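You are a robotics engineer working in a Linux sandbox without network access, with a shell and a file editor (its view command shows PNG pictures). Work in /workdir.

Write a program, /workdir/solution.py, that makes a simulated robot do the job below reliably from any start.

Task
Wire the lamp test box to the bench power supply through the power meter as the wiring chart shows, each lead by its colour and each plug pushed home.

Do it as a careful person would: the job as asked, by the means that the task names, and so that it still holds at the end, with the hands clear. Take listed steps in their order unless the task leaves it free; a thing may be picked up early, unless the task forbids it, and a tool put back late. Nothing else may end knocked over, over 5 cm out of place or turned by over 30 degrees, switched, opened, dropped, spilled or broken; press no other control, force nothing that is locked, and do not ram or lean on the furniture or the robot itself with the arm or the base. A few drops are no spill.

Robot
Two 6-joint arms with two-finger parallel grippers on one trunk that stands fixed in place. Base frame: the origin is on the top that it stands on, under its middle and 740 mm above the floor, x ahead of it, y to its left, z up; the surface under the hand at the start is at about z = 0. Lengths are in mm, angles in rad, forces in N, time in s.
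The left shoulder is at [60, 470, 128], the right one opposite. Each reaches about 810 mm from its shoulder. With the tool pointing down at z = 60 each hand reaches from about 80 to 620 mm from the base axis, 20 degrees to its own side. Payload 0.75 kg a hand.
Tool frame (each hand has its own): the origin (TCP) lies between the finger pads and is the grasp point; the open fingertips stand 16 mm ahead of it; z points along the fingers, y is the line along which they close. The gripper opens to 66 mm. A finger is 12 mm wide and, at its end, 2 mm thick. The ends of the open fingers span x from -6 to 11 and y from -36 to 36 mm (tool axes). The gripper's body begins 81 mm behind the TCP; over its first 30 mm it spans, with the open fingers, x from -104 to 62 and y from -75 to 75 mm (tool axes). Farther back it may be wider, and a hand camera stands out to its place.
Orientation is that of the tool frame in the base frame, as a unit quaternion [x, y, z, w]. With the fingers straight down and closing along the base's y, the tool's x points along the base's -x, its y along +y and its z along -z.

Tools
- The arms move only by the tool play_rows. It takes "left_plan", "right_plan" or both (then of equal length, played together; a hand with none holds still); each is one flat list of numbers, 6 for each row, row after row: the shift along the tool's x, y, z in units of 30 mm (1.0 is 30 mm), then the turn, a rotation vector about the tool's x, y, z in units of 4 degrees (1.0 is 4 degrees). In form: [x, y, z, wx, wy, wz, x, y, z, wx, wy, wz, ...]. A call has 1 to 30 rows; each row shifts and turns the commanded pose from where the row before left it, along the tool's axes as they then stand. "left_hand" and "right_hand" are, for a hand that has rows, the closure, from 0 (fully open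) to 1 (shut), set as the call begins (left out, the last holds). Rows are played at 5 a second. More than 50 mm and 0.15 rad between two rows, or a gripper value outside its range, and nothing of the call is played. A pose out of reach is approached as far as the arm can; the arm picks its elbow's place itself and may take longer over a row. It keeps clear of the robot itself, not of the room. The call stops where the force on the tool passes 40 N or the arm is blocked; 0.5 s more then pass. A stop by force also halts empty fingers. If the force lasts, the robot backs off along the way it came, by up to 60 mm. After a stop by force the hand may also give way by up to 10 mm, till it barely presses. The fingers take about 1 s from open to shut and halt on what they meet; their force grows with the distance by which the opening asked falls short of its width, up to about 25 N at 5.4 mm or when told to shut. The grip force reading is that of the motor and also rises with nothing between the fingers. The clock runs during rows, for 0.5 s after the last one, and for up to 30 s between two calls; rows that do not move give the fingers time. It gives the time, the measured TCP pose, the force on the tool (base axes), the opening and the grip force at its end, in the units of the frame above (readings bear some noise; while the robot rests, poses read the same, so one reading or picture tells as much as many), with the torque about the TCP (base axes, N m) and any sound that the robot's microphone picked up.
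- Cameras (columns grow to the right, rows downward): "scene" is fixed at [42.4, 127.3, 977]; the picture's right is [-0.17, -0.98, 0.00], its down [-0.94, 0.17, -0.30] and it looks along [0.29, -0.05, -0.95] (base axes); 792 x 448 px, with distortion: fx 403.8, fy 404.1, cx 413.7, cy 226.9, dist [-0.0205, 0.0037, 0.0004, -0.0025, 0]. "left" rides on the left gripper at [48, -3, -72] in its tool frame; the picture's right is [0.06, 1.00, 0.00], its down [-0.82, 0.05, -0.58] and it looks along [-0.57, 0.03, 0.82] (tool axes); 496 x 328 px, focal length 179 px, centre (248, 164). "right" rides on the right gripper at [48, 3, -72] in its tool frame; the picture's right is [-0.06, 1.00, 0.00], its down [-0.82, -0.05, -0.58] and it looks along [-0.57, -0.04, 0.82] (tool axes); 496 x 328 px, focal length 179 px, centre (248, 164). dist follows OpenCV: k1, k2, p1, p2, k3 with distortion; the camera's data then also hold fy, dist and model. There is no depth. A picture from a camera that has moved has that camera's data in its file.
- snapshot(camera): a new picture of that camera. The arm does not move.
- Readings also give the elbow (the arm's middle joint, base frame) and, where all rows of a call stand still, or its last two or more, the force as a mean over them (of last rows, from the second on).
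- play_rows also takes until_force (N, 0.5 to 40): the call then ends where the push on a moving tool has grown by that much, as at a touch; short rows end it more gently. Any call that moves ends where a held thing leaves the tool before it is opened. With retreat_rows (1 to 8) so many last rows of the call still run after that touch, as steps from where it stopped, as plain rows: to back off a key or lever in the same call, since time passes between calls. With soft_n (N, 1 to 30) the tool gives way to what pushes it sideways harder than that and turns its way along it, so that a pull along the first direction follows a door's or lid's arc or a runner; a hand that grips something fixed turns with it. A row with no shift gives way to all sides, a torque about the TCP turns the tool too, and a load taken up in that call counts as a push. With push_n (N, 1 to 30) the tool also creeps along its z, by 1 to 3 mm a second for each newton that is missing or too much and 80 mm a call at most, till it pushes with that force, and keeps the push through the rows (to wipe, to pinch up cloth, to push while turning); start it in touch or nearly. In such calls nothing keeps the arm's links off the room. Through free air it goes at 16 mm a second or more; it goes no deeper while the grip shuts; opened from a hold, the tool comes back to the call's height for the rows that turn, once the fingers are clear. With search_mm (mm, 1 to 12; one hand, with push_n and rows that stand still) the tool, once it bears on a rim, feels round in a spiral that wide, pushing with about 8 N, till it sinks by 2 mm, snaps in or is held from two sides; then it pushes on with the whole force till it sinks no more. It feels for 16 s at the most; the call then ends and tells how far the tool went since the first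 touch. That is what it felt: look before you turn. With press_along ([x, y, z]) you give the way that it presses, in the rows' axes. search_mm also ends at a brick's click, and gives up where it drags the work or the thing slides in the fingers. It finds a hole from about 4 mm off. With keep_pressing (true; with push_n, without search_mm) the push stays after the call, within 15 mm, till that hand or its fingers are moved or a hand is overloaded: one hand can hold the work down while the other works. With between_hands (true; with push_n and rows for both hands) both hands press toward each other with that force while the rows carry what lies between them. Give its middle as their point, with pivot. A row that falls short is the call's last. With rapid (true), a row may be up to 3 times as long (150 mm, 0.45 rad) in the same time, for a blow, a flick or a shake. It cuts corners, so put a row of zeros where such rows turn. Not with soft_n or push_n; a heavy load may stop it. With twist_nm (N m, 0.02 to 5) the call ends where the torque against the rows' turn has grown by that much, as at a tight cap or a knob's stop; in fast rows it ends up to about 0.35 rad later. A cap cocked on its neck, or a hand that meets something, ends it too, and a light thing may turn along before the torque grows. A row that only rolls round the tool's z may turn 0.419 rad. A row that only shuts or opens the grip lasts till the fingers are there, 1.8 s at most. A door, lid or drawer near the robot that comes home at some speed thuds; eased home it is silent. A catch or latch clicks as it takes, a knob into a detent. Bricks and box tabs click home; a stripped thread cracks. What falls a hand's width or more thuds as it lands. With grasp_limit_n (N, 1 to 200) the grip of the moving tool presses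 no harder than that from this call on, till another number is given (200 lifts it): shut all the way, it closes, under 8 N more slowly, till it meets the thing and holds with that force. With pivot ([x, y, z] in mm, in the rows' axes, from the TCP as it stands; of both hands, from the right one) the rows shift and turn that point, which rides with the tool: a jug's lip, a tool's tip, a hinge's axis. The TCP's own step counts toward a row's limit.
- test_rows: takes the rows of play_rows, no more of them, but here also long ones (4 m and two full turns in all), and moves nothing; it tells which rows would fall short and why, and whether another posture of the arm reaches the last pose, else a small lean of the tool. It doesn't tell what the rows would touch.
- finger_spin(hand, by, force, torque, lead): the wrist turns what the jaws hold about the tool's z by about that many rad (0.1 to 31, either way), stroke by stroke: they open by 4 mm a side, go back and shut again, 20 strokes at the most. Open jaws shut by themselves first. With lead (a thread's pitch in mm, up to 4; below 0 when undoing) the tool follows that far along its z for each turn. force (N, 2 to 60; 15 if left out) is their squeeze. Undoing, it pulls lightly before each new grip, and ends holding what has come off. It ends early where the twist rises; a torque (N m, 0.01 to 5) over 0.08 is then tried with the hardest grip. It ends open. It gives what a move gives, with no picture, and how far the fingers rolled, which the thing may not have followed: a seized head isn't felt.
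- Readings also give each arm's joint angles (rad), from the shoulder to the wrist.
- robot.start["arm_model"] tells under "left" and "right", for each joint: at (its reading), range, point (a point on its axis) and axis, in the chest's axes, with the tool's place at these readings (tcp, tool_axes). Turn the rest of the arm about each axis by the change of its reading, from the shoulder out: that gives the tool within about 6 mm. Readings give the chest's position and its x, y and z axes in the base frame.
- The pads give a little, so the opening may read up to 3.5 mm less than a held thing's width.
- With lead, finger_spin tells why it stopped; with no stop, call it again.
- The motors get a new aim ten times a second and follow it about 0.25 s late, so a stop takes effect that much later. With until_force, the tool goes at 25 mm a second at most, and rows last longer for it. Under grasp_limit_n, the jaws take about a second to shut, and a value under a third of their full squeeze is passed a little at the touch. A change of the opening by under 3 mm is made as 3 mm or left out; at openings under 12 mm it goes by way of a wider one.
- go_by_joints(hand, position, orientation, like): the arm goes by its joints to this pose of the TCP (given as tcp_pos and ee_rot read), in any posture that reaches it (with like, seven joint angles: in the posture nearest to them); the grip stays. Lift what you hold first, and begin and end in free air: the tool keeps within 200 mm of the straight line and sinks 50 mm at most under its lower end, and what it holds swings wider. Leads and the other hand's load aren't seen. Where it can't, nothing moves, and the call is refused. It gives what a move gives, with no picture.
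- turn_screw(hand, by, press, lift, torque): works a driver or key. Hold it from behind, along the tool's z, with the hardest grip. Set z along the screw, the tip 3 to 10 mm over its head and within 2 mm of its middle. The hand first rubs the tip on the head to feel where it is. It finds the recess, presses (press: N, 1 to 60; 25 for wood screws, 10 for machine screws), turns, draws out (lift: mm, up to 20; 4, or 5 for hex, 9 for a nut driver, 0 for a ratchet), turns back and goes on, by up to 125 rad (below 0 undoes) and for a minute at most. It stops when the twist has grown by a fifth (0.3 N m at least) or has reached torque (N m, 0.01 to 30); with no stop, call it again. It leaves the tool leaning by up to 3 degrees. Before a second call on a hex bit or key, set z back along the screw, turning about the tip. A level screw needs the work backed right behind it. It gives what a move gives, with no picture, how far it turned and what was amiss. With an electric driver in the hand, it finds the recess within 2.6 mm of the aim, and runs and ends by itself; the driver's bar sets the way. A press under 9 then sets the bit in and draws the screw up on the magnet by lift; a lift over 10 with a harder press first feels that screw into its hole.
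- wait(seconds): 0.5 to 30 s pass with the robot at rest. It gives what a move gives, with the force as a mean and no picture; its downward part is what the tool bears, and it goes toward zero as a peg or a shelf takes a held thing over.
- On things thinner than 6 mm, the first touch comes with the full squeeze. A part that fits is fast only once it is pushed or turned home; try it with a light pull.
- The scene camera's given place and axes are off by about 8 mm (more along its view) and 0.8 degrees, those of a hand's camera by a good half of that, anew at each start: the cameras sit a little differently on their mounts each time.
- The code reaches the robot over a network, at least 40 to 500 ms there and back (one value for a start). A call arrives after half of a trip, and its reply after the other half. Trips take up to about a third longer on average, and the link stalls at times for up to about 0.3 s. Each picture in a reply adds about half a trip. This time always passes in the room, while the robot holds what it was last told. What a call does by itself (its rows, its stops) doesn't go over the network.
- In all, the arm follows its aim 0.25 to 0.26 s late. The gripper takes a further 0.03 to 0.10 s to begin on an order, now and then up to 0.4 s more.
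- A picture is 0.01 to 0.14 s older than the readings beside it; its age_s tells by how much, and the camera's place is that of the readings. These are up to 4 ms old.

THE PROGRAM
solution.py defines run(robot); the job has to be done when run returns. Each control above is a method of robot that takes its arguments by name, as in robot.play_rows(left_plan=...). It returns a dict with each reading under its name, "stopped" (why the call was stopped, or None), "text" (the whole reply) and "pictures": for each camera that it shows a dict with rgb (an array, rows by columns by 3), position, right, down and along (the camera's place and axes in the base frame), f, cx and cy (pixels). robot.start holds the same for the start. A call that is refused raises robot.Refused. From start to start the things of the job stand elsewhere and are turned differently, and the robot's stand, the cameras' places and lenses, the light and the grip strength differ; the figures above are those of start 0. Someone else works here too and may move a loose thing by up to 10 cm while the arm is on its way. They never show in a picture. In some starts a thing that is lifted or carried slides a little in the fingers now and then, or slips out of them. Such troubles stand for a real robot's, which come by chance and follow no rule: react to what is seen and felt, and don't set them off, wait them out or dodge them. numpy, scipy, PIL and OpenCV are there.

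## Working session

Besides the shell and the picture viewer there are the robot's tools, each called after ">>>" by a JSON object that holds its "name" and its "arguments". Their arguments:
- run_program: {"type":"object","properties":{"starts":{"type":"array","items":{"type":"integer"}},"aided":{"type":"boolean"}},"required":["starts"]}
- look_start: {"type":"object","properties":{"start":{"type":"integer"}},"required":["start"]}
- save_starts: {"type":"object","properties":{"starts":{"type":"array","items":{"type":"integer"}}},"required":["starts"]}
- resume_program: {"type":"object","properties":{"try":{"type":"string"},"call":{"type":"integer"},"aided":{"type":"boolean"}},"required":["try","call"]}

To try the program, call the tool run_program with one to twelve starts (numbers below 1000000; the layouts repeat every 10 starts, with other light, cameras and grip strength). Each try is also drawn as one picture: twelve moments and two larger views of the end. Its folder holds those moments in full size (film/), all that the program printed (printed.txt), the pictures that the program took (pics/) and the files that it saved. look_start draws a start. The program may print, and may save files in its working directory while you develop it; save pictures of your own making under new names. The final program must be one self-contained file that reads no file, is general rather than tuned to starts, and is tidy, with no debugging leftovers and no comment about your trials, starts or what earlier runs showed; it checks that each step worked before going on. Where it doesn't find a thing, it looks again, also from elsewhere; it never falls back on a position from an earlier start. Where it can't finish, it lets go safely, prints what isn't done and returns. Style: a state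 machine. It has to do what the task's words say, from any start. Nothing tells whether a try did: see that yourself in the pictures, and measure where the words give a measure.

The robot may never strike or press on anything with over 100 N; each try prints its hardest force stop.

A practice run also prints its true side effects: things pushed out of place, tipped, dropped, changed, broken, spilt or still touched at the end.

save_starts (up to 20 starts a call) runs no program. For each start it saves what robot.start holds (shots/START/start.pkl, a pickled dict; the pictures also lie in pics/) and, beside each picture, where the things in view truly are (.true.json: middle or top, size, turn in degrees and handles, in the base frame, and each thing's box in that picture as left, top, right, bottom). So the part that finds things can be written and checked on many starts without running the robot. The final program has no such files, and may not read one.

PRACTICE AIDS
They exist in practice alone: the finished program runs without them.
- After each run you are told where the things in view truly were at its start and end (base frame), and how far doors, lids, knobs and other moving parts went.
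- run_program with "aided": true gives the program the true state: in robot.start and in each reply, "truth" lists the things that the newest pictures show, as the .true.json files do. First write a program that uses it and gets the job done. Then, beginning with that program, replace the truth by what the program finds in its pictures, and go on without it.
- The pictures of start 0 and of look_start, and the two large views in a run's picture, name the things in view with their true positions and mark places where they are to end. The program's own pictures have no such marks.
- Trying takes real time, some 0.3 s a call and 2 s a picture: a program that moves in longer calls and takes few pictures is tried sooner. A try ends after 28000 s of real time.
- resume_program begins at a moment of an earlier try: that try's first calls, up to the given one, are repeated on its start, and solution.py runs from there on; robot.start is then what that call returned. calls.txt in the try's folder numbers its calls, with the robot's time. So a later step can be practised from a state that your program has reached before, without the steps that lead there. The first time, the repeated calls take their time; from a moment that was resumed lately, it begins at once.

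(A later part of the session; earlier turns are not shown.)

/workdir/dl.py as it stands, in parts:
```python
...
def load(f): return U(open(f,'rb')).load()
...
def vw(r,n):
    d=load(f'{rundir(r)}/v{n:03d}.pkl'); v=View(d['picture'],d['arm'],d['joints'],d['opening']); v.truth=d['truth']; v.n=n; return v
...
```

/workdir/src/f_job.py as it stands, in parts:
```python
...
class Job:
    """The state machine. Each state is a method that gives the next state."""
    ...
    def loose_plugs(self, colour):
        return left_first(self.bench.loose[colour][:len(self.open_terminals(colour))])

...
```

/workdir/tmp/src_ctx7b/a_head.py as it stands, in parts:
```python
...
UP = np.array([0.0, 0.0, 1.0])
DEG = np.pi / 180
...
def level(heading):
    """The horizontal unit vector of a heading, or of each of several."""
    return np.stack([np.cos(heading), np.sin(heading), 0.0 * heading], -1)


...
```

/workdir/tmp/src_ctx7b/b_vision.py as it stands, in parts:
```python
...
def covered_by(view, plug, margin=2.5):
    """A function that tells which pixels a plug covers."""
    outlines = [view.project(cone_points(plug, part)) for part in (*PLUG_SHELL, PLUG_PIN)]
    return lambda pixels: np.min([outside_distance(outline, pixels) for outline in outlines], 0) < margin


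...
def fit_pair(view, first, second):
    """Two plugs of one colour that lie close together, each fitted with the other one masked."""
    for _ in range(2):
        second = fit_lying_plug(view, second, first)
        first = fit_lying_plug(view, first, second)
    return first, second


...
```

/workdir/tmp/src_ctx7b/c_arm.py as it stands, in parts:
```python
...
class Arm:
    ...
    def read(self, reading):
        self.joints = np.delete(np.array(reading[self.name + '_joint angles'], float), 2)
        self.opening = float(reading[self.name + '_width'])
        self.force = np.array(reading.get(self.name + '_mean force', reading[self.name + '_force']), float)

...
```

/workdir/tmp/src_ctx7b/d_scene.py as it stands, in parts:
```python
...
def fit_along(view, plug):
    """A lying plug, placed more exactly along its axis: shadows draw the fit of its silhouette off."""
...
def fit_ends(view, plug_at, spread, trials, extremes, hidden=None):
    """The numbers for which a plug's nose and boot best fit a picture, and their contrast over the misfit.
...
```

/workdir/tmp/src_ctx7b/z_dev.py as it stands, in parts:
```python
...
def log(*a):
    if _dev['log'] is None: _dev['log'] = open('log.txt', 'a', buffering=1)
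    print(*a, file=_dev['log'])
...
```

```bash
cd /workdir && sed -n 400,680p src/f_job.py
```

```text
        """A pose that lays a held plug on a berth, or None."""
        poses = (grip.stance_for(berth.tip, heading_of(berth.axis), lean * DEG) for lean in (0, 10, -10, 20, -20))
        return next((pose for pose in poses if self.at_ease(arm, pose, 0.04)), None)

    def choose_shift(self):
        """Choose berths for the lead's loose plugs, unless that is done, and the plug to be laid there next."""
        takes = {plug: self.grasps(plug, (-10, 0, 12, 24, 36)) for plug in self.loose_plugs(self.colour)}
        plugs = [plug for plug, moves in takes.items() if moves and moves[0].cost < HOPELESS + 2 * self.tugs[self.colour]]
        if not plugs:
            return self.choose_tug
        self.shifts[self.colour] += not self.berths
        if self.berths:
            plugs, choices = [max(plugs, key=lambda plug: np.linalg.norm(plug.middle - self.berthed.middle))], [self.berths]
        else:
            choices = self.free_berths(plugs)
        for berths in choices:
            moves = [next((replace(move, berth=berth) for move in own if move.cost < own[0].cost + 4 and
                           self.laying_stance(move.arm, Grip.usual(self.colour, move.tilt), berth) is not None), None)
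                     for own, berth in zip(map(takes.get, plugs), berths)]
            if all(moves):
                # The plug whose move spreads the lead goes first, so that its cable doesn't cross.
                self.move = move = max(moves, key=lambda move: sum(np.linalg.norm(move.berth.middle - plug.middle)
                                                                   for plug in plugs if plug is not move.plug))
                self.berths = [berth for berth in berths if berth is not move.berth]
                log('move', self.colour, move.arm.name, 'shift', move.plug.middle.round(), 'tilt', round(move.tilt / DEG), 'lean', round(move.lean / DEG), 'cost', round(move.cost, 1))  #D
                return self.pick
        raise Trouble(f'there is no free place for the {self.colour} lead')

    def choose_tug(self):
        """No plug can be taken: choose a place on the cable behind one, by which to pull it into the open."""
        self.berths, moves = [], []
        self.tugs[self.colour] += 1
        hanging = np.vstack([plug.points(*range(-20, -120, -6)) for plug in self.body.seated().values()] + [TRUNK[:1, :3]])
        for plug in self.loose_plugs(self.colour):
            pull = TUG_LENGTH * unit(plug.middle.clip([220, -60, 0], [220, 320, PLUG_RADIUS]) - plug.middle)
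            cable = max((self.bench.cable_of(replace(plug, axis=way * plug.axis)) for way in (1, -1)), key=len)
            for index in range(1, len(cable) - 1, 2):
                spot = Plug(self.colour, cable[index], unit(cable[index - 1] - cable[index + 1]))
                risk = 60 * self.bench.crowding(spot) + max(26 - np.linalg.norm((hanging - spot.middle)[:, :2], axis=1).min(), 0)
                moves += [replace(move, berth=replace(spot, middle=spot.middle + pull), cost=2 * move.cost + index / 3 + risk)
                          for way in (1, -1) for move in self.grasps(replace(spot, axis=way * spot.axis), (0, 12, 24, 36))]
        if not moves or self.tugs[self.colour] > 5:
            raise Trouble(f'the {self.colour} lead cannot be reached')
        self.move = move = min(moves, key=lambda move: move.cost)
        log('move', self.colour, move.arm.name, 'tug', move.plug.middle.round(), round(heading_of(move.plug.axis) / DEG), 'tilt', round(move.tilt / DEG), 'lean', round(move.lean / DEG), 'cost', round(move.cost, 1))  #D
        return self.tug

    def check_box(self):
        """The box may have been moved since it was last seen."""
        box = self.boxes[self.move.terminal[0]]
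        before = box.foot, len(box.filled)
        self.find_box(box, self.move.arm)
        return self.pick if np.linalg.norm(box.foot - before[0]) < 15 and len(box.filled) == before[1] else self.next_lead

    # Taking a plug

    def pick(self):
        """Come down over the plug in two steps, looking before each."""
        body, move = self.body, self.move
        arm, plug = move.arm, move.plug
        body.park(body.other(arm))
        body.travel(arm, raised(self.grasp_stance(plug, move.tilt, move.lean), 55), closure=NARROW)
        twin = next((other for other in self.loose_plugs(self.colour) if 10 < np.linalg.norm(other.middle - plug.middle) < 26), None)
        for height in (24, 4):
            view = body.look(arm)
            seen, twin = fit_pair(view, plug, twin) if twin else (fit_lying_plug(view, plug), None)
            if seen.match < 0.7:
                seen = min(self.bench.plugs_in(view, [self.colour]), key=lambda other: np.linalg.norm(other.middle - plug.middle), default=seen)
            log('plug', seen.middle.round(1), round(heading_of(seen.axis) / DEG, 1), round(seen.match, 2), 'clutter', round(sum(clutter(view, seen).values()), 2))  #D
            note(view, seen)  #D
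            if seen.match < 0.6 or np.linalg.norm(seen.middle - plug.middle) > 18 or seen.axis @ plug.axis < 0.9:
                raise Trouble(f'the {self.colour} plug is not where it was seen')
            plug = fit_along(view, seen)
            log('along', round((plug.middle - seen.middle) @ seen.axis, 1))  #D
            left, right = finger_places(view, plug)
            pose = self.grasp_stance(plug, move.tilt, move.lean) + np.r_[np.cross(UP, plug.axis) * (left - right) / 2, 0, 0, 0]
            if body.go(arm, raised(pose, height), until_force=18, closure=1 - (left + right - 2) / 66 if height > 10 else None) or \
                    body.settle(arm, raised(pose, height), 6.0 if height > 10 else min(left, right) / 4) > 7:
                raise Trouble('something lies in the way of the fingers')
            log('fingers', left, right)  #D
        self.move, self.landing = replace(move, plug=plug), pose
        hanging = {home.colour for home in body.seated().values()}
        self.hooked = any(cable_share(view, plug, range(8, 56 if colour in hanging else 30), (-9, -7, 7, 9), colour) > 0.03
                          for colour in COLOURS if colour != self.colour)
        self.hooked |= min(box_distance(plug.tip, box) for box in self.boxes.values()) < 24
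        return self.take_hold

    def shut_fingers(self):
        """Set the fingertips on the bench and shut them."""
        body, arm, pose = self.body, self.move.arm, self.landing
        body.go(arm, raised(pose, 6 * abs(np.sin(self.move.lean)) - 1.5), step=2.5, free=False)
        body.relax(arm, 1)
        if arm.opening > 18:
            body.grip(arm, SNUG)
        body.lean_on(arm, arm.joints_for(raised(pose, -2.0)), -2 * UP, pose[:3], 2)
        off = (arm.tool()[0] - pose[:3]) @ rot_z(pose[3])
        log('touch err', off.round(1))  #D
        if abs(off[1]) > 6.5 or off[2] > 6.5:
            raise Trouble('a finger has landed on something')
        if body.grip(arm, SHUT):
            body.grip(arm, SHUT)

    def tug(self):
        """Take a lead by its cable, and draw the plug out from where it lies."""
        body, move = self.body, self.move
        arm, pose = move.arm, self.grasp_stance(move.plug, move.tilt, move.lean)
        body.park(body.other(arm))
        body.travel(arm, raised(pose, 55), closure=NARROW)
        note(body.look(arm), move.plug)  #D
        if body.go(arm, raised(pose, 4), step=8.0, until_force=18) or body.settle(arm, raised(pose, 4), 2.5) > 7:
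            raise Trouble('something lies in the way of the fingers')
        self.landing = pose
        self.shut_fingers()
        log('pinched', arm.opening)  #D
        if arm.opening > 5:
            raise Trouble(f'the fingers did not close on the {self.colour} cable alone')
        body.drag(arm, unit(move.berth.middle - move.plug.middle), TUG_LENGTH, 14)
        note(body.look(arm), move.plug)  #D
        body.relax(arm, 1)
        body.grip(arm, NARROW)
        body.rise(arm, 50)
        return self.find_plugs

    def take_hold(self):
        """Shut the fingers on the plug, and note how it lies in them."""
        move = self.move
        arm, plug, pose = move.arm, move.plug, self.landing
        self.shut_fingers()
        position, axes = arm.tool()
        frame = tool_axes(0, move.tilt)
        middle = (axes.T @ (plug.middle - position)) @ frame.T
        log('in hand', middle.round(1), 'w', arm.opening)  #D
        middle = [middle[0], 0, (middle[2] + (plug.middle - pose[:3]) @ tool_axes(*pose[3:]) @ frame[2]) / 2]
        if not 8.5 < arm.opening < 13:
            raise Trouble(f'the fingers did not close on the {self.colour} plug alone')
        self.grip = Grip(self.colour, middle @ frame, move.tilt)
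        self.bench.loose[self.colour] = [other for other in self.bench.loose[self.colour] if np.linalg.norm(other.middle - plug.middle) > 10]
        return self.lift

    def lift(self):
        """Lift the plug, first drawing its pin out from under any cable, and see how it lies in the fingers."""
        body, move = self.body, self.move
        arm, pose = move.arm, self.grasp_stance(move.plug, move.tilt, move.lean)
        if self.hooked and body.drag(arm, -move.plug.axis, 30, 8):
            log('NOTE backs out')  #D
            dipped = pose + np.r_[8 * UP - 30 * move.plug.axis, 0, -20 * DEG, 0]
            pose = dipped if self.at_ease(arm, raised(dipped, 30), 0.0, 2) else pose
        body.go(arm, raised(pose, 55), step=8)
        self.check_grip(body.look(arm), np.array([1.5, 0.5, 0.6, 8, 1.5]))
        if move.berth:
            return self.lay_down
        along, _, up = tool_axes(0, self.grip.tilt) @ self.grip.middle
        if not (-2 < along < 15 and -19 < up < -6) and self.setbacks[self.colour] < 4:
            raise Trouble(f'the {self.colour} plug lies badly in the fingers')
        return self.carry

    def check_grip(self, view, spread, hidden=None):
        """Measure how the plug lies in the fingers, allowing for more if it has slid."""
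        arm = self.move.arm
        if arm.opening < 8.5:
            raise Trouble(f'the {self.colour} plug has slipped from the fingers')
        fits = [fit_grip(view, self.grip, spread, hidden)]
        if fits[0][1] < 3:
            fits.append(fit_grip(view, self.grip, spread * [3, 1, 4, 2, 1], hidden))
        self.grip = max(fits, key=lambda fit: fit[1])[0]
        log('grip', show_grip(self.grip), [round(fit[1], 1) for fit in fits])  #D
        note(view, self.grip.plug(*arm.tool()))  #D

    def lay_down(self):
        """Lay the plug on its berth; if it has none, on a free place near where it lay. Where a hanging
        lead holds it back, or no place is free, it is laid straight down."""
        body, move = self.body, self.move
        arm, self.laying, path = move.arm, True, None
        hanging = {plug.colour for plug in body.seated().values()} - {self.colour}
        wary = any(self.under_loop(colour, move.plug.points(-40, 0, 30)).max() > -20 for colour in hanging)
        for berth in itertools.chain([move.berth] if move.berth else [], (berths[0] for berths in self.free_berths([move.plug]))):
            pose = self.laying_stance(arm, self.grip, berth)
            if pose is not None and (path := body.route(arm, raised(pose, 45), 7.0 if wary else 22.0, self.grip)):
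                break
        if not (path and (body.creep(arm, path) if wary else not body.follow(arm, path, still=2))):
            held, self.berths = self.grip.plug(*arm.tool()), []
            berth = Plug(self.colour, np.r_[held.middle[:2], PLUG_RADIUS], level(heading_of(held.axis)))
            pose = self.grip.stance_for(berth.tip, heading_of(berth.axis), arm.pose()[5])
            if not self.at_ease(arm, pose, 0.0, 1.0):
                raise Trouble('there is no place to lay the plug down')
        log('lay', berth.middle, round(heading_of(berth.axis) / DEG))  #D
        body.go(arm, raised(pose, 1), step=8, free=False)
        body.relax(arm, 1)
        body.grip(arm, NARROW)
        self.grip, self.laying, self.berthed = None, False, berth
        body.go(arm, raised(pose, 60))
        self.bench.loose[self.colour].insert(0, berth)
        return self.find_plugs if self.berths else self.next_lead

    # Plugging it in

    def carry(self):
        body, arm, (name, index) = self.body, self.move.arm, self.move.terminal
        self.socket, self.misses, self.barred = self.boxes[name].socket(index), 0, []
        self.lean = self.plugging(arm, (name, index), self.grip)[1]
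        log('lean', round(self.lean / DEG))  #D
        body.travel(arm, raised(self.socket_stance(36), 35), self.grip)
        body.go(arm, self.socket_stance(32), step=7)
        self.doubt = 9.0 * np.eye(3)
        self.sight_socket(wide=True)
        return self.hold_lamp if name == 'lamp' else self.line_up

    def socket_stance(self, gap):
        """The pose that holds the pin's tip this far in front of the socket. The last stretch slopes
        like the camera's line of sight, so that a wrong guess of the panel's distance does no harm."""
        heading = self.boxes[self.move.terminal[0]].heading
        above = np.interp(gap, (-9, -2, 5), (0, -0.6, 1.5))
        return self.grip.stance_for(self.socket - gap * level(heading) + above * UP, heading, self.lean)

    def tip_error(self):
        """The gap between the pin's tip and the panel, and how far the tip is off the socket's axis."""
        heading = self.boxes[self.move.terminal[0]].heading
        error = (self.socket - self.grip.plug(*self.move.arm.tool()).tip) @ rot_z(heading)
        return error[0], np.linalg.norm(error[1:])

    def sight_socket(self, wide=False):
        """Take a picture, and from it the plug's place in the fingers and the socket's place."""
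        arm, (name, index) = self.move.arm, self.move.terminal
        box, collar = self.boxes[name], BOX_SOCKETS[name][index][1]
        inward = level(box.heading)
        view = self.body.look(arm)
        if wide:
            steps = np.arange(-16, 16.1, 1.0)
            grid = self.socket + steps[:, None, None] * np.cross(UP, inward) + steps[:, None] * UP
            scores = np.nan_to_num(collar_score(view, grid, box.heading, collar))
            scores = cv2.GaussianBlur(scores.astype(np.float32), (0, 0), 1)
            log('wide', round(float(scores.max()), 2), (grid[np.unravel_index(scores.argmax(), scores.shape)] - self.socket).round())  #D
            if scores.max() < 0.5:
                raise Trouble(f'the socket of the {name} is not where it was seen')
            self.socket = grid[np.unravel_index(scores.argmax(), scores.shape)]

        def on_panel(pixels):
            rays = view.rays(pixels)
            return view.position + rays * ((self.socket - view.position) @ inward / np.maximum(rays @ inward, 1e-3))[:, None]

        def on_collar(pixels):
            return np.linalg.norm(on_panel(pixels) - self.socket, axis=1) < COLLAR_RADIUS + 1.5

        if self.tip_error()[0] > 18 or arm.opening < 8.5:
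            self.check_grip(view, np.array([1.2, 0.3, 0.4, 6, 1.0]), on_collar)
        centre, quality = fit_collar(view, self.socket, box.heading, covered_by(view, self.grip.plug(*arm.tool())))
        sight = unit(centre - view.position)
        noise = 0.06 * np.eye(3) + 4.0 * np.outer(sight, sight)
        self.doubt = self.doubt + 0.25 * np.eye(3)
        log('collar', ((centre - self.socket) @ rot_z(box.heading)).round(1), 'q', round(quality, 1))  #D
        if quality > 2.2 and np.linalg.norm(centre - self.socket) < 12:
            gain = self.doubt @ np.linalg.inv(self.doubt + noise)
            self.socket, self.doubt = self.socket + gain @ (centre - self.socket), self.doubt - gain @ self.doubt
        log('   tip error', ((self.socket - self.grip.plug(*arm.tool()).tip) @ rot_z(box.heading)).round(1))  #D
        note(view, self.grip.plug(*arm.tool()), (self.socket, box.heading))  #D
        truth_gap(self)  #D

    def holds(self):
        """Poses of the free hand with its fingertips on the lamp box's top, beside the lens, the best first.
        The nearer they are to the line of the push, the less the box can turn about them."""
        body, lamp, worker = self.body, self.boxes['lamp'], self.move.arm
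        arm, line = body.other(worker), BOX_SOCKETS['lamp'][self.move.terminal[1]][0]
        busy = np.vstack([worker.balls(worker.joints_for(self.socket_stance(gap)), 24) for gap in (32, 8, -17)])
        aimed = np.vstack([worker.balls(aim, 11) for aim in self.push_aims()])
        others = [box for box in self.boxes.values() if box is not lamp]
        choices = []
        for inward, left in itertools.product((20, 34, 120), range(line, 46, 12)):
            spot = lamp.point(inward, left, LAMP_TOP)
            for angles in itertools.product(range(-105, -14, 15), (15, 25, 35, 43, 50, 57), (-30, -15, 0, 15)):
                angles = np.array(angles) * DEG
                pose = stance(spot - tool_axes(*angles) @ FINGERTIP, *angles)
                room = min(arm.room(pose), arm.room(raised(pose, 25)))
                if room > 0.03 and all(np.abs(angles - barred).max() > 20 * DEG for barred in self.barred):
                    balls = np.vstack([arm.balls(arm.joints_for(raised(pose, up)), 0)[10:] for up in (0, 25)])
                    gap = min(ball_gap(balls, busy), *[(box_distance(balls[:, :3], box) - balls[:, 3]).min() + 12 for box in others])
                    if gap > 12:
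                        joints = arm.joints_for(pose)
                        overlap = -ball_gap(arm.balls(joints + arm.bracing(joints, self.holding_force(pose, spot), spot), 0), aimed)
                        cost = (left - line) + max(30 - gap, 0) + 0.6 * max(overlap - 8, 0) + 8 * (not self.purchase(pose, spot))
                        choices.append((cost + 150 * max(0.2 - room, 0) + 10 * (angles[1] + abs(angles[2])), pose, spot))
        return [choice[1:] for choice in sorted(choices, key=lambda choice: choice[0])]
```

```bash
cd /workdir && sed -n 680,930p src/f_job.py; cat src/z_dev.py
```

```text
        return [choice[1:] for choice in sorted(choices, key=lambda choice: choice[0])]

    def purchase(self, pose, spot):
        """Whether the holding fingers can pull as well as press: upright enough to stand on their
        pads, or behind the lens. Their backs are slippery."""
        lamp = self.boxes['lamp']
        return np.cos(pose[4]) * np.cos(pose[5]) > 0.72 or (spot - lamp.foot) @ level(lamp.heading) > 100

    def holding_force(self, pose, spot):
        return -HOLD_FORCE * (UP + 0.3 * self.purchase(pose, spot) * level(self.boxes['lamp'].heading))

    def push_aims(self):
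        """Where the plugging arm will be aimed as the pin goes in."""
        arm, inward = self.move.arm, level(self.boxes[self.move.terminal[0]].heading)
        steps = [(arm.joints_for(self.socket_stance(gap)), force) for gap, force in ((0, 0), (-10, 8), (-17, 14), (-17, 19))]
        return [joints + arm.lag + arm.bracing(joints, force * inward, self.socket) for joints, force in steps]

    def hold_lamp(self):
        """Press the light lamp box onto the bench with the free hand's fingertips."""
        body, arm = self.body, self.body.other(self.move.arm)
        for pose, spot in self.holds()[:20]:
            if body.route(arm, raised(pose, 25), 36.0):
                break
        else:
            raise Trouble('the free hand cannot reach the lamp box')
        log('hold', (pose / [1, 1, 1, DEG, DEG, DEG]).round())  #D
        body.travel(arm, raised(pose, 25), closure=SHUT)
        body.go(arm, raised(pose, 8))
        body.settle(arm, raised(pose, 8), 2.5)
        self.hold = raised(pose, -3), spot
        self.press_lamp()
        if not body.can_play(self.move.arm, self.push_aims()):
            return self.shift_hold
        return self.push_home if self.tip_error()[0] < 0 else self.line_up

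    def shift_hold(self):
        """The holding hand stands in the other's way: lift it, to set it down elsewhere."""
        log('NOTE hold barred')  #D
        self.barred.append(self.hold[0][3:])
        self.body.relax(self.move.arm)
        self.let_lamp_go()
        if self.tip_error()[0] > 0:
            self.body.go(self.move.arm, self.socket_stance(32), step=6.0)
        return self.hold_lamp

    def press_lamp(self):
        body, arm, (pose, spot) = self.body, self.body.left, self.hold
        body.go(arm, pose, step=3.0, free=False)
        body.lean_on(arm, arm.joints_for(pose), self.holding_force(pose, spot), spot, 6, still=2)
        log('holding', (arm.tool()[0] - pose[:3]).round(1), arm.force)  #D

    def let_lamp_go(self):
        body, arm = self.body, self.body.left
        if self.hold:
            self.hold = None
            body.relax(arm)
            body.rise(arm, 35)
            body.park(arm)

    def line_up(self):
        """Bring the tip to the socket in ever shorter steps, all forward, so that no joint turns back."""
        body, arm = self.body, self.move.arm
        for gap in (20, 11, 6, 3):
            stopped = body.go(arm, self.socket_stance(gap), step=4.0)
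            if self.hold and (stopped or self.tip_error()[0] > gap + 5):
                return self.shift_hold
            self.sight_socket()
        return self.shift_hold if self.hold and not body.can_play(arm, self.push_aims()) else self.enter

    def enter(self):
        """Slip the pin in as far as it goes freely. If it stops on the panel, that tells where the panel is."""
        body, arm = self.body, self.move.arm
        inward = level(self.boxes[self.move.terminal[0]].heading)
        self.snaps = body.heard('snap')
        body.follow(arm, [arm.joints_for(self.socket_stance(gap)) for gap in (0.5, -2, -4.5)], free=False)
        first = self.tip_error()[0]  #D
        body.lean_on(arm, arm.joints_for(self.socket_stance(-10)), 8 * inward, self.socket + 10 * inward, 5, still=2)
        if -6.5 < self.tip_error()[0] < -2.5:
            log('NOTE wiggles', round(self.tip_error()[0], 1))  #D
            self.rock(12, 9, 2.0)
        gap = self.tip_error()[0]
        log('entered', f'{first:.1f}>{gap:.1f}', round(self.tip_error()[1], 1))  #D
        if gap < -6.5:
            return self.push_home
        sight = self.socket - arm.camera(arm.joints)[0]
        self.socket = self.socket - np.clip(gap, -2.5, 4) * sight / (sight @ inward)
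        return self.back_off

    def back_off(self):
        """Draw the pin back, to aim anew."""
        self.misses += 1
        if self.misses > 2:
            raise Trouble(f'the {self.colour} plug does not go in')
        if not self.draw_back():
            raise Trouble(f'the {self.colour} plug sticks half way')
        self.sight_socket(wide=True)
        return self.line_up

    def draw_back(self):
        """Take the pin out of the socket, unless the socket holds it: the box would come along."""
        body, arm = self.body, self.move.arm
        gap, inward = self.tip_error()[0], level(self.boxes[self.move.terminal[0]].heading)
        body.relax(arm)
        if gap < -HELD_DEPTH:
            return False
        if gap < -5:
            body.go(arm, self.socket_stance(gap + 16), step=4.0, free=False, still=2)
            log('drawn', round(arm.force @ inward, 1), round(self.tip_error()[0] - gap, 1))  #D
            if arm.force @ inward > 10.5:
                body.relax(arm)
                return False
        body.go(arm, self.socket_stance(32), step=6.0)
        return True

    def rock(self, depth, force, degrees):
        """Push along the socket's axis, and rock the plug so that it cannot wedge. Gives why the robot stopped."""
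        arm, inward = self.move.arm, level(self.boxes[self.move.terminal[0]].heading)
        pose, aims = self.socket_stance(-depth), []
        for row in range(20):
            angle = degrees * DEG * min(1, row / 4, (19 - row) / 3)
            joints = arm.joints_for(turned_about(pose, self.socket + (depth - 6) * inward, angle * np.cos(0.75 * row), angle * np.sin(0.75 * row)))
            aims.append(joints + arm.lag + arm.bracing(joints, min(1, (row + 2) / 4) * force * inward, self.socket + depth * inward))
        return self.body.play(arm, aims, still=0)

    def push_home(self):
        """Push till the plug snaps home. A box that gives way is followed till it stands."""
        body, arm, (name, index) = self.body, self.move.arm, self.move.terminal
        box, pushes, given = self.boxes[name], list(PUSHES), 0.0
        while pushes and given < 110 and arm.opening > 8.5:
            force = PUSH_FORCE + pushes[0][0] + 2 * min(self.setbacks[self.colour], 4)
            stopped = self.rock(PIN_LENGTH, force, pushes[0][1])
            inward, left, _ = (self.grip.plug(*arm.tool()).tip - self.socket) @ rot_z(box.heading)
            log('pushed', round(force), np.round([inward, left], 1), 'snap' * (body.heard('snap') > self.snaps))  #D
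            snapped = body.heard('snap') > self.snaps
            if inward > PIN_LENGTH + 5:
                shift = inward - (PIN_LENGTH + 2 if snapped else 14)
                self.socket = self.socket + rot_z(box.heading) @ [shift, left, 0]
                box.heading -= 0.45 * DEG * left
                box.foot, given = box.foot + self.socket - box.socket(index), given + shift
            elif inward > PIN_LENGTH and len(pushes) < len(PUSHES):
                pushes.clear()  # the plug has slid back in the fingers, which now bear on the panel
            else:
                pushes.pop(0)
            if snapped:
                box.filled[index] = self.colour
                box.ajar.discard(index)
                return self.release
            if stopped and self.hold:
                if 'reach' in stopped:
                    return self.shift_hold
                self.press_lamp()
        if self.tip_error()[0] < -HELD_DEPTH or index in box.ajar:
            raise Trouble(f'the {self.colour} plug does not go home')
        return self.back_off

    def release(self):
        body, arm = self.body, self.move.arm
        body.relax(arm)
        self.grip = None
        body.grip(arm, 0.7)
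        pose = arm.pose()
        pose[:3] -= 40 * arm.tool()[1][:, 2]
        body.go(arm, pose, step=8)
        self.let_lamp_go()
        return self.next_lead

    # Setbacks and the end

    def recover(self):
        """Back away from what went wrong. A plug that is still in the hand is laid down, or left in the socket that holds it."""
        body, move = self.body, self.move
        self.berths = []
        if move:
            arm = move.arm
            self.failed.append(move)
            if self.grip and 8 < arm.opening < 14 and not self.laying:
                self.laying = True
                if self.socket is not None and self.tip_error()[0] < 25:
                    box, index = self.boxes[move.terminal[0]], move.terminal[1]
                    if index in box.ajar or not self.draw_back():
                        box.filled[index], self.laying = self.colour, False
                        box.ajar.add(index)
                        return self.release
                body.relax(arm)
                self.let_lamp_go()
                return self.lay_down
            body.relax(arm)
            self.grip, self.laying = None, False
            body.grip(arm, NARROW)
            self.let_lamp_go()
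        for arm in (body.left, body.right):
            body.rise(arm, 90 - arm.tool()[0][2])
        return self.next_lead

    def retake(self):
        """Take a plug that stands in its socket but is not home."""
        body, arm, (name, index) = self.body, self.move.arm, self.move.terminal
        box, self.grip = self.boxes[name], None
        nose, plug = self.find_box(box, arm).get(index, (None, None))
        if index not in box.ajar:
            return self.next_lead
        if plug is None:
            raise Trouble(f'the {self.colour} plug does not show in its socket')
        grip, inward = Grip.usual(self.colour), level(box.heading)
        self.lean = self.plugging(arm, (name, index), grip)[1]
        pose = grip.stance_for(nose + PIN_LENGTH * inward - UP, box.heading, self.lean)
        log('NOTE retake', round((box.socket(index) - nose) @ inward, 1))  #D
        back = np.r_[tool_axes(*pose[3:])[:, 2], 0, 0, 0]
        body.travel(arm, pose - 45 * back, closure=NARROW)
        body.go(arm, pose - 20 * back, step=6.0)
        if body.go(arm, pose, step=5.0, until_force=18) or body.settle(arm, pose, 2.0) > 5:
            raise Trouble('something is in the way of the fingers')
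        body.grip(arm, SHUT)
        if not 8.5 < arm.opening < 13:
            raise Trouble(f'the fingers did not close on the {self.colour} plug alone')
        position, axes = arm.tool()
        self.grip = replace(grip, middle=(nose - PLUG_FRONT * inward - position) @ axes * [1, 0, 1])
        self.socket, self.snaps, self.barred = box.socket(index), body.heard('snap'), []
        return self.hold_lamp if name == 'lamp' else self.push_home

    def check_work(self):
        """See that every plug still stands in its socket. After a pop, one that stands out is not home."""
        body, wanted = self.body, len(self.open_terminals())
        popped, self.pops = body.heard('pop') > self.pops, body.heard('pop')
        standing_out = {}
        for box in self.boxes.values():
            if box.filled:
                for index, (place, plug) in self.find_box(box, body.right if box.name == 'lamp' else body.left).items():
                    if plug and index not in box.ajar:
                        standing_out[box.name, index] = (box.socket(index) - place) @ level(box.heading)
        log('standing out', np.round(list(standing_out.values()), 1), len(body.seated()))  #D
        terminal = max(standing_out, key=standing_out.get, default=None)
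        if popped and len(self.open_terminals()) == wanted and terminal and standing_out[terminal] > 2:
            self.boxes[terminal[0]].ajar.add(terminal[1])
        left = self.open_terminals() + self.ajar_terminals()
        return self.next_lead if any(self.setbacks[self.wiring[terminal]] < SETBACKS_PER_LEAD for terminal in left) else self.clear_hands

    def clear_hands(self):
        for arm in (self.body.left, self.body.right):
            self.body.park(arm)
        return None


def run(robot):
    robot = Counted(robot)  #D
    return dev_run(robot)  #D
    Job(robot).run()


# ---- development only
import os, pickle, time, traceback, copy
np.set_printoptions(suppress=True, linewidth=220, legacy='1.25')
_dev = dict(calls=0, pics=0, log=None, t=0, truth=None, t0=time.time())
def log(*a):
    if _dev['log'] is None: _dev['log'] = open('log.txt', 'a', buffering=1)
    print(*a, file=_dev['log'])
class Counted:
    def __init__(s, robot): s._r = robot; s.start = robot.start; s.Refused = robot.Refused
    def __getattr__(s, name):
        f = getattr(s._r, name)
        def call(**kw):
            _dev['calls'] += 1; r = f(**kw); _dev['t'] = r.get('t', _dev['t'])
            if name == 'snapshot': _dev['truth'] = r.get('truth')
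            return r
        return call
def trace(arm, reply):
    skip = ('t:', 'chest') + tuple(h + k for h in ('left', 'right') for k in ('_tcp', '_ee', '_force', '_moment', '_width', '_gripper', '_joint', '_elbow', ' joints allow', '_mean'))
    extra = [l for l in reply['text'].split('\n') if l and not l.startswith(skip) and 'stops so far' not in l]
    log(f"      . {_dev['calls']} {arm.name[0]}", arm.tool()[0].round(1), 'lead', ((arm.aim - arm.joints) * 1000).round().astype(int), 'F', arm.force, 'w', arm.opening, *extra)
def dump(view, picture):
    _dev['pics'] += 1; view.n = _dev['pics']
    pickle.dump(dict(picture=picture, arm=copy.deepcopy(view.arm), joints=view.joints, opening=view.opening, truth=_dev['truth']), open(f'v{view.n:03d}.pkl', 'wb'))
    cv2.imwrite(f'v{view.n:03d}.png', picture['rgb'][:, :, ::-1])
    log(f"      * {_dev['calls']} v{view.n:03d} {view.arm.name}")
def note(view, plug=None, socket=None):
    u = view.project(plug.middle + 8 * plug.axis); k = 4
    M = np.array([[k, 0, 160 - k * u[0]], [0, k, 240 - k * u[1]]])
    im = cv2.warpAffine((255 * (view.rgb[:, :, ::-1] / 255) ** .7).astype(np.uint8), M, (320, 480), flags=cv2.INTER_CUBIC)
    def draw(P, c):
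        for p in P: cv2.circle(im, tuple(np.rint(((p - u) * k + [160, 240]) * 4).astype(int).tolist()), 3, c, -1, cv2.LINE_AA, 2)
    for cone in (PLUG_SHELL[0], PLUG_SHELL[1], PLUG_PIN):
        P = view.project(cone_points(plug, cone)); draw(P[cv2.convexHull(P.astype(np.float32), returnPoints=False).ravel()], (0, 255, 0))
    if socket:
        a = np.linspace(0, 6.283, 24)[:, None]
        draw(view.project(socket[0] + COLLAR_RADIUS * (np.cos(a) * level(socket[1] + np.pi / 2) + np.sin(a) * UP)), (255, 255, 0)); draw([view.project(socket[0])], (255, 255, 0))
    cv2.putText(im, f'v{view.n:03d}', (4, 470), 0, .6, (255, 0, 255), 1)
    cv2.imwrite(f'n{view.n:03d}.png', im)
def truth_gap(job):
    T = _dev['truth'] or []; arm = job.move.arm; p = job.grip.plug(*arm.tool())
    c = [t for t in T if t['name'] == job.colour + ' banana plug']
    if c:
        t = min(c, key=lambda t: np.linalg.norm(t['centre'] - p.middle))
        log('   true plug', t['centre'], t['tilt'] - 90, 'mine', (p.middle + 2.5 * p.axis).round(1), round(np.arcsin(p.axis[2]) / DEG, 1), 'socket', job.socket.round(1))
def plugs_true(job, colour, arm, tag=''):
    job.body.look(arm); T = list(_dev['truth'] or [])
    log(tag, [(t['centre'], t['tilt']) for t in T if t['name'] == colour + ' banana plug'], [t['centre'] for t in T if t['name'] == colour + ' test lead'])
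def show_grip(g): return (g.middle @ tool_axes(0, g.tilt).T).round(1), round(g.tilt / DEG, 1), round(g.swing / DEG, 1)
def mark(job, state):
    log(f"== {state.__name__} call {_dev['calls']} t {_dev['t']} real {time.time() - _dev['t0']:.0f}")
    robot, job.body.robot = job.body.robot, None
    try: pickle.dump(({k: v for k, v in job.__dict__.items() if k != 'survey'}, state.__name__, _dev['pics']), open(f"state{_dev['calls']:04d}_{state.__name__}.pkl", 'wb'))
    except Exception as e: log('no state saved', e)
    job.body.robot = robot
def dev_run(robot):
    import sys, types
    mod = sys.modules.setdefault(Job.__module__, types.ModuleType(Job.__module__))
    for c in (Arm, Body, Box, Plug, Grip, Move, View, Bench): setattr(mod, c.__name__, c)
    job = Job.__new__(Job) if RESUME else Job(robot)
    if RESUME:
        d, name, _dev['pics'] = pickle.load(open('/workdir/runs/' + RESUME, 'rb')); job.__dict__.update({'tugs': dict.fromkeys(COLOURS, 0), **d}); job.body.robot = robot
        _dev['calls'] = int(RESUME.split('state')[-1][:4]); job.survey = getattr(job, name)
    try: experiment(job) if 'experiment' in globals() else job.run()
    except Exception: log(traceback.format_exc()); print(traceback.format_exc()[-300:])
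```

```bash
cd /workdir && cat t39.py; echo -----; cat t40.py; echo ----; cat dl.py; cat ed.py; grep -n "plug \[\|along\|in hand\|grip " runs/038_start69/log.txt | sed -n 1,60p | cut -c1-160
```

```text
from dl import *
import re
VERBOSE[0]=0
def pickviews(d):
    L=open(d+'/log.txt').read().splitlines(); out=[]; cur=None
    for l in L:
        if l.startswith('move '): col=l.split()[1]; cur=None
        if l.startswith('      * '): v=int(l.split()[2][1:])
        if l.startswith('plug ['):
            n=[float(x) for x in re.findall(r'-?\d+\.\d*',l)]; cur=dict(d=d,v=v,col=col,plug=Plug(col,np.array(n[:3]),level(n[3]*DEG)),match=n[4])
        if l.startswith('in hand') and cur: cur['ih']=[float(x) for x in re.findall(r'-?\d+\.\d*',l)[:3]]
        if l.startswith('grip (') and cur and 'ih' in cur: cur['g']=[float(x) for x in re.findall(r'-?\d+\.\d*',l)]; out.append(cur); cur=None
    return out
P=[p for d in sorted(glob.glob('/workdir/runs/029*')+glob.glob('/workdir/runs/03*')) for p in pickviews(d)]
if __name__=='__main__':
    Q=sorted(P,key=lambda p:p['ih'][0]-p['g'][0])[:10]
    ims=[]
    for p in Q:
        v=vw(p['d'],p['v']); print(p['d'][14:],p['v'],p['col'],v.arm.name,p['match'],round(p['g'][0]-p['ih'][0],1))
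        ims.append(crop(v,Plug(p['col'],p['plug'].middle,p['plug'].axis),k=4)[:300,55:205])
    sheet(ims,10)
-----
from t39 import *
R=[]
for p in P:
    v=vw(p['d'],p['v']); e=p['g'][0]-p['ih'][0]
    q=fit_along(v,p['plug']); a=(q.middle-p['plug'].middle)@q.axis
    R.append([COLOURS.index(p['col']),v.arm.side,e,e-a,a==0])
R=np.array(R)
for k,c in enumerate(COLOURS):
    r=R[(R[:,0]==k)]; print(c,len(r),*[f'{r[:,j].mean():.2f}±{r[:,j].std():.1f}[{r[:,j].min():.0f},{r[:,j].max():.0f}]' for j in range(2,5)])
----
"""load dumps of a run with the current source"""
import sys,types,pickle,glob,os
src=''.join(open(f).read() for f in sorted(glob.glob('/workdir/src/[a-y]_*.py')))
src+='\ndef log(*a): print(*a) if VERBOSE[0] else None\nVERBOSE=[1]\n'
S=types.ModuleType('S'); sys.modules['S']=S; exec(compile(src,'S','exec'),S.__dict__)
globals().update({k:v for k,v in S.__dict__.items() if not k.startswith('__')})
np.set_printoptions(suppress=True,linewidth=200,legacy='1.25')
class U(pickle.Unpickler):
    def find_class(s,m,n):
        return getattr(S,n) if n in ('Arm','Body','Box','Plug','Grip','Move','View','Bench') else super().find_class(m,n)
def load(f): return U(open(f,'rb')).load()
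def rundir(r): return glob.glob(f'/workdir/runs/{r}*')[0] if not str(r).startswith('/') else r
def vw(r,n):
    d=load(f'{rundir(r)}/v{n:03d}.pkl'); v=View(d['picture'],d['arm'],d['joints'],d['opening']); v.truth=d['truth']; v.n=n; return v
def state(r,call=None):
    fs=sorted(glob.glob(f'{rundir(r)}/state*.pkl'))
    if call is not None: fs=[f for f in fs if int(os.path.basename(f)[5:9])<=call]
    j=Job.__new__(Job); j.__dict__.update(load(fs[-1])[0]); return j
def crop(view, plug, socket=None, k=5):
    u = view.project(plug.middle + 14 * plug.axis)
    M = np.array([[k, 0, 130 - k * u[0]], [0, k, 200 - k * u[1]]])
    im = cv2.warpAffine((255 * (view.rgb[:, :, ::-1] / 255) ** .7).astype(np.uint8), M, (260, 380), flags=cv2.INTER_CUBIC)
    def draw(P, c):
        for p in P: cv2.circle(im, tuple(np.rint(((p - u) * k + [130, 200]) * 4).astype(int).tolist()), 3, c, -1, cv2.LINE_AA, 2)
    for cone in (PLUG_SHELL[0], PLUG_SHELL[1], PLUG_PIN):
        P = view.project(cone_points(plug, cone)); draw(P[cv2.convexHull(P.astype(np.float32), returnPoints=False).ravel()], (0, 255, 0))
    cv2.putText(im, f'v{view.n:03d}', (4, 370), 0, .6, (255, 0, 255), 1)
    return im
def sheet(ims,cols=6):
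    ims=list(ims)
    while len(ims)%cols: ims.append(ims[0]*0)
    cv2.imwrite('/workdir/tmp/a.png',np.vstack([np.hstack(ims[i:i+cols]) for i in range(0,len(ims),cols)]))
def sg(g): return (g.middle @ tool_axes(0, g.tilt).T).round(1), round(g.tilt / DEG, 1), round(g.swing / DEG, 1)
LAY={0:((479,270,0),100,(446,-70,-3)),1:((479,320,0),150,(475,-17,-1)),2:((479,220,0),50,(476,-125,-3)),3:((479,320,0),150,(485,-15,0)),4:((468,227,-1),50,(485,-115,0)),5:((442,273,0),100,(485,-65,0)),9:((466,231,6),50,(443,-154,-27))}
def layboxes(k):
    s,m,l=LAY[k]; mk=lambda n,x,y,h,d:Box(n,np.array([x,y,0.])-level(h*DEG)*d,h*DEG)
    return dict(supply=mk('supply',*s,69.5),meter=mk('meter',485,m,0,75),lamp=mk('lamp',*l,75))
def sub(p, pairs):
    p='/workdir/src/'+p; s=open(p).read()
    for a,b in pairs:
        if isinstance(a,tuple): i=s.index(a[0]); a=s[i:s.index(a[1],i)]
        assert s.count(a)==1,(p,a[:60],s.count(a))
        s=s.replace(a,b)
    open(p,'w').write(s)
93:plug [194.7  -6.7   6. ] 107.3 1.01 clutter 0.0
94:along -0.4
99:plug [194.7  -6.7   6. ] 107.3 0.99 clutter 0.0
100:along 0.4
112:in hand [  6.2   0.6 -12.5] w 10.4
117:grip (array([  6.7,  -0.4, -12.1]), 24.5, -0.7) [13.7]
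139:plug [233.4  -7.    6. ] 103.5 1.01 clutter 0.0
140:along -0.4
145:plug [233.   -7.8   6. ] 103.4 0.98 clutter 0.0
146:along 0.0
158:in hand [  5.7   2.2 -12.2] w 10.4
163:grip (array([  6.9,  -0.4, -12.1]), 24.4, -0.4) [13.3]
192:plug [352.7 -15.3   6. ] 90.7 1.03 clutter 0.0
193:along 1.8
198:plug [352.6 -15.7   6. ] 90.8 1.04 clutter 0.0
199:along 2.0
211:in hand [  5.7  -2.  -14.5] w 10.4
216:grip (array([  5.2,  -0.3, -15. ]), 22.8, -0.7) [6.7]
225:grip (array([  2.6,  -0.1, -15. ]), 13.1, 0.5) [4.9]
246:grip (array([  2.6,  -0.2, -15. ]), 13.1, 0.0) [4.9]
300:plug [304.8 -30.7   6. ] 83.6 1.04 clutter 0.0
301:along 1.7
306:plug [305.8 -31.2   6. ] 83.3 1.03 clutter 0.0
307:along 2.4
319:in hand [  5.3  -3.9 -12.4] w 10.8
324:grip (array([  5.1,  -0.4, -13.1]), 24.1, -0.8) [4.6]
333:grip (array([  5.5,  -0.4, -13.2]), 24.3, -0.3) [6.8]
340:grip (array([  5.8,  -0.4, -13.3]), 24.8, -0.3) [7.5]
389:plug [219.2 -40.2   6. ] 106.7 0.99 clutter 0.12
390:along -0.4
395:plug [219.6 -41.    6. ] 106.6 0.98 clutter 0.14
396:along 0.0
408:in hand [  5.9  -1.7 -11.5] w 10.4
429:grip (array([  7.2,  -0.4, -11.6]), 24.5, -0.5) [15.6]
438:grip (array([  7.4,  -0.3, -11.5]), 24.0, 0.1) [4.5]
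455:grip (array([  7.3,  -0.2, -11.6]), 23.6, 0.2) [4.1]
509:plug [175.   13.5   6. ] 97.6 1.01 clutter 0.0
510:along -0.2
515:plug [174.8  13.9   6. ] 97.5 1.0 clutter 0.0
516:along 0.4
528:in hand [  6.    0.8 -12.4] w 10.4
533:grip (array([  7.1,  -0.3, -12.2]), 24.1, 0.1) [14.2]
542:grip (array([  6.9,  -0.3, -12.3]), 23.8, 0.2) [10.0]
549:grip (array([  6.9,  -0.3, -12.3]), 23.8, 0.2) [11.0]
601:plug [300.1  84.7   6. ] -106.5 1.03 clutter 0.0
602:along 1.1
607:plug [300.5  84.4   6. ] -106.3 1.02 clutter 0.0
608:along 1.2
620:in hand [  5.3  -0.  -11.7] w 10.4
625:grip (array([  6. ,   0.2, -12.4]), 25.1, 0.0) [6.7]
675:plug [332.1  69.3   6. ] -76.5 1.01 clutter 0.0
676:along 1.3
681:plug [331.4  70.3   6. ] -76.5 1.02 clutter 0.0
682:along 2.4
694:in hand [  5.3   0.8 -12.5] w 10.4
699:grip (array([  6.9,   0.3, -13. ]), 24.6, 0.5) [12.3]
729:plug [187.9 188.6   6. ] -140.9 1.02 clutter 0.0
730:along 1.4
735:plug [187.6 187.9   6. ] -140.8 1.01 clutter 0.0
736:along 1.1
```

```bash
cd /workdir && cp -r src tmp/src_ctx8a && cat > t42.py <<'E'
from dl import *
import re
VERBOSE[0]=0
def picks(d):
    L=open(d+'/log.txt').read().splitlines(); out=[]; cur=None
    for l in L:
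        if l.startswith('== pick '): cur=dict(d=d,call=int(l.split()[3]),vs=[],along=0)
        if l.startswith('      * '): v=int(l.split()[2][1:])
        if l.startswith('plug [') and cur:
            n=[float(x) for x in re.findall(r'-?\d+\.\d*',l)]; cur['vs'].append(v); cur['n']=n
        if l.startswith('along') and cur: cur['along']=float(l.split()[1])
        if l.startswith('in hand') and cur: cur['ih']=[float(x) for x in re.findall(r'-?\d+\.\d*',l)[:3]]
        if l.startswith('grip (') and cur and 'ih' in cur:
            cur['g']=[float(x) for x in re.findall(r'-?\d+\.\d*',l)]; n=cur['n']
            cur['true']=np.array(n[:3])+level(n[3]*DEG)*(cur['along']+cur['g'][0]-cur['ih'][0]); out.append(cur); cur=None
    return out
def twins():
  T=[]
  for d in sorted(glob.glob('/workdir/runs/029*')+glob.glob('/workdir/runs/03*')):
    for p in picks(d):
        f=f"{d}/state{p['call']:04d}_pick.pkl"
        if not os.path.exists(f): continue
        j=Job.__new__(Job); j.__dict__.update(load(f)[0])
        plug=j.move.plug
        twin = next((o for o in j.loose_plugs(j.colour) if 10 < np.linalg.norm(o.middle - plug.middle) < 26), None)
        if twin: T.append((p,plug,twin))
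  return T
if __name__=='__main__':
  def along2(view,plug,twin,trials,hi):
    def plug_at(values):
        return replace(plug, middle=plug.middle + values[0] * plug.axis + values[1] * np.cross(UP, plug.axis) + values[2] * UP)
    trials = [np.array([a, 0.0, 0.0]) for a in trials]
    values, quality = fit_ends(view, plug_at, np.array([5.0, 1.0, 1.0]), trials, trials, twin and covered_by(view,twin,1.5))
    return round(values[0],1),round(quality,1)
  for p,plug,twin in twins():
    print(p['d'][14:],p['vs'],plug.colour,end=' | ')
    for n in p['vs']:
        v=vw(p['d'],n); seen,twin=fit_pair(v,plug,twin)
        print('need',round((p['true']-seen.middle)@seen.axis,1),'m',round(seen.match,2),along2(v,seen,None,(-3,0,3,6),7),along2(v,seen,twin,(-3,0,3,6),7),along2(v,seen,twin,(-3,0,3,6,9,12),7),end=' | ')
        plug=fit_along(v,seen)
    print()
E
time python t42.py
```

```text
Traceback (most recent call last):
  File "/workdir/t42.py", line 35, in <module>
    for p,plug,twin in twins():
                       ~~~~~^^
  File "/workdir/t42.py", line 23, in twins
    j=Job.__new__(Job); j.__dict__.update(load(f)[0])
                                          ~~~~^^^
  File "/workdir/dl.py", line 11, in load
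    def load(f): return U(open(f,'rb')).load()
                        ~~~~~~~~~~~~~~~~~~~~^^
EOFError: Ran out of input

real	0m1.106s
user	0m0.616s
sys	0m0.084s
```

```bash
cd /workdir && sed -i 's/if not os.path.exists(f): continue/if not os.path.exists(f) or os.path.getsize(f)==0: continue/' t42.py && time python t42.py
```

```text
Traceback (most recent call last):
  File "/workdir/t42.py", line 35, in <module>
    for p,plug,twin in twins():
                       ~~~~~^^
  File "/workdir/t42.py", line 23, in twins
    j=Job.__new__(Job); j.__dict__.update(load(f)[0])
                                          ~~~~^^^
  File "/workdir/dl.py", line 11, in load
    def load(f): return U(open(f,'rb')).load()
                        ~~~~~~~~~~~~~~~~~~~~^^
EOFError: Ran out of input

real	0m0.447s
user	0m0.546s
sys	0m0.059s
```

```bash
cd /workdir && python - <<'E'
s=open('t42.py').read()
s=s.replace("        j=Job.__new__(Job); j.__dict__.update(load(f)[0])\n","        try: j=Job.__new__(Job); j.__dict__.update(load(f)[0])\n        except EOFError: continue\n")
open('t42.py','w').write(s)
E
time python t42.py
```

```text
029_start37 [43, 44] blue | need 0.3 m 1.01 (-0.8, 3.2) (-0.8, 3.2) (-0.8, 3.2) | need 1.2 m 1.02 (-0.3, 2.0) (-0.3, 2.0) (-0.3, 2.0) | 
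030_start40 [83, 84] black | need 3.3 m 0.98 (1.6, 6.0) (1.6, 6.0) (1.6, 6.0) | need 3.8 m 0.97 (1.8, 5.0) (1.8, 5.0) (1.8, 5.0) | 
030_start41 [135, 136] yellow | need 1.2 m 1.04 (1.6, 2.9) (1.5, 4.4) (1.5, 4.4) | need 1.5 m 1.03 (1.8, 3.7) (1.7, 3.8) (1.7, 3.8) | 
030_start48 [132, 133] black | need -0.3 m 0.93 (-0.5, 3.2) (-0.9, 3.2) (-0.9, 3.2) | need 0.6 m 0.92 (0.6, 1.9) (0.1, 2.4) (0.1, 2.4) | 
030_start49 [124, 125] red | need 0.3 m 0.88 (-1.0, 0.6) (-1.6, 1.1) (-1.6, 1.1) | need -0.7 m 0.84 (-2.3, 1.0) (-2.2, 1.1) (-2.2, 1.1) | 
030_start49 [134, 135] black | need 2.9 m 0.84 (1.4, 4.2) (1.4, 4.2) (1.4, 4.2) | need 3.2 m 0.87 (3.2, 3.6) (3.2, 3.6) (3.2, 3.6) | 
030_start52 [130, 131] red | need 2.5 m 1.01 (0.6, 4.7) (0.6, 4.7) (0.6, 4.7) | need 1.8 m 1.0 (0.3, 3.9) (0.3, 3.9) (0.3, 3.9) | 
036_start53 [60, 61] yellow | need 2.3 m 1.02 (2.3, 2.6) (1.8, 3.6) (1.8, 3.6) | need 0.9 m 1.02 (1.6, 3.0) (1.3, 3.6) (1.3, 3.6) | 
036_start57 [43, 44] blue | need 1.3 m 0.97 (0.0, 3.4) (0.0, 3.5) (0.0, 3.5) | need 0.3 m 0.94 (0.7, 2.7) (0.2, 2.8) (0.2, 2.8) | 
036_start59 [99, 100] black | need 2.1 m 0.85 (0.4, 2.9) (0.0, 3.7) (0.0, 3.7) | need 7.1 m 0.75 (5.0, 2.7) (4.5, 3.8) (4.5, 3.8) | 
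036_start62 [100, 101] blue | need 0.6 m 1.01 (-0.2, 4.3) (-0.2, 4.3) (-0.2, 4.3) | need -0.0 m 0.99 (-0.6, 2.8) (-0.6, 2.8) (-0.6, 2.8) | 
038_start63 [60, 61] yellow | need 3.0 m 1.02 (3.1, 3.9) (3.1, 3.9) (3.1, 3.9) | need 3.3 m 1.02 (3.8, 3.8) (3.8, 3.8) (3.8, 3.8) | 
038_start67 [41, 42] blue | need 0.8 m 1.01 (0.1, 2.4) (0.1, 2.4) (0.1, 2.4) | need 1.0 m 1.0 (0.7, 1.9) (0.4, 1.9) (0.4, 1.9) | 
038_start69 [98, 99] black | need 6.9 m 0.83 (3.0, 2.3) (2.8, 2.5) (2.8, 2.5) | need 14.5 m 0.74 (6.1, 1.6) (6.3, 1.7) (6.3, 1.7) | 
real	0m15.051s
user	0m12.780s
sys	0m0.377s
```

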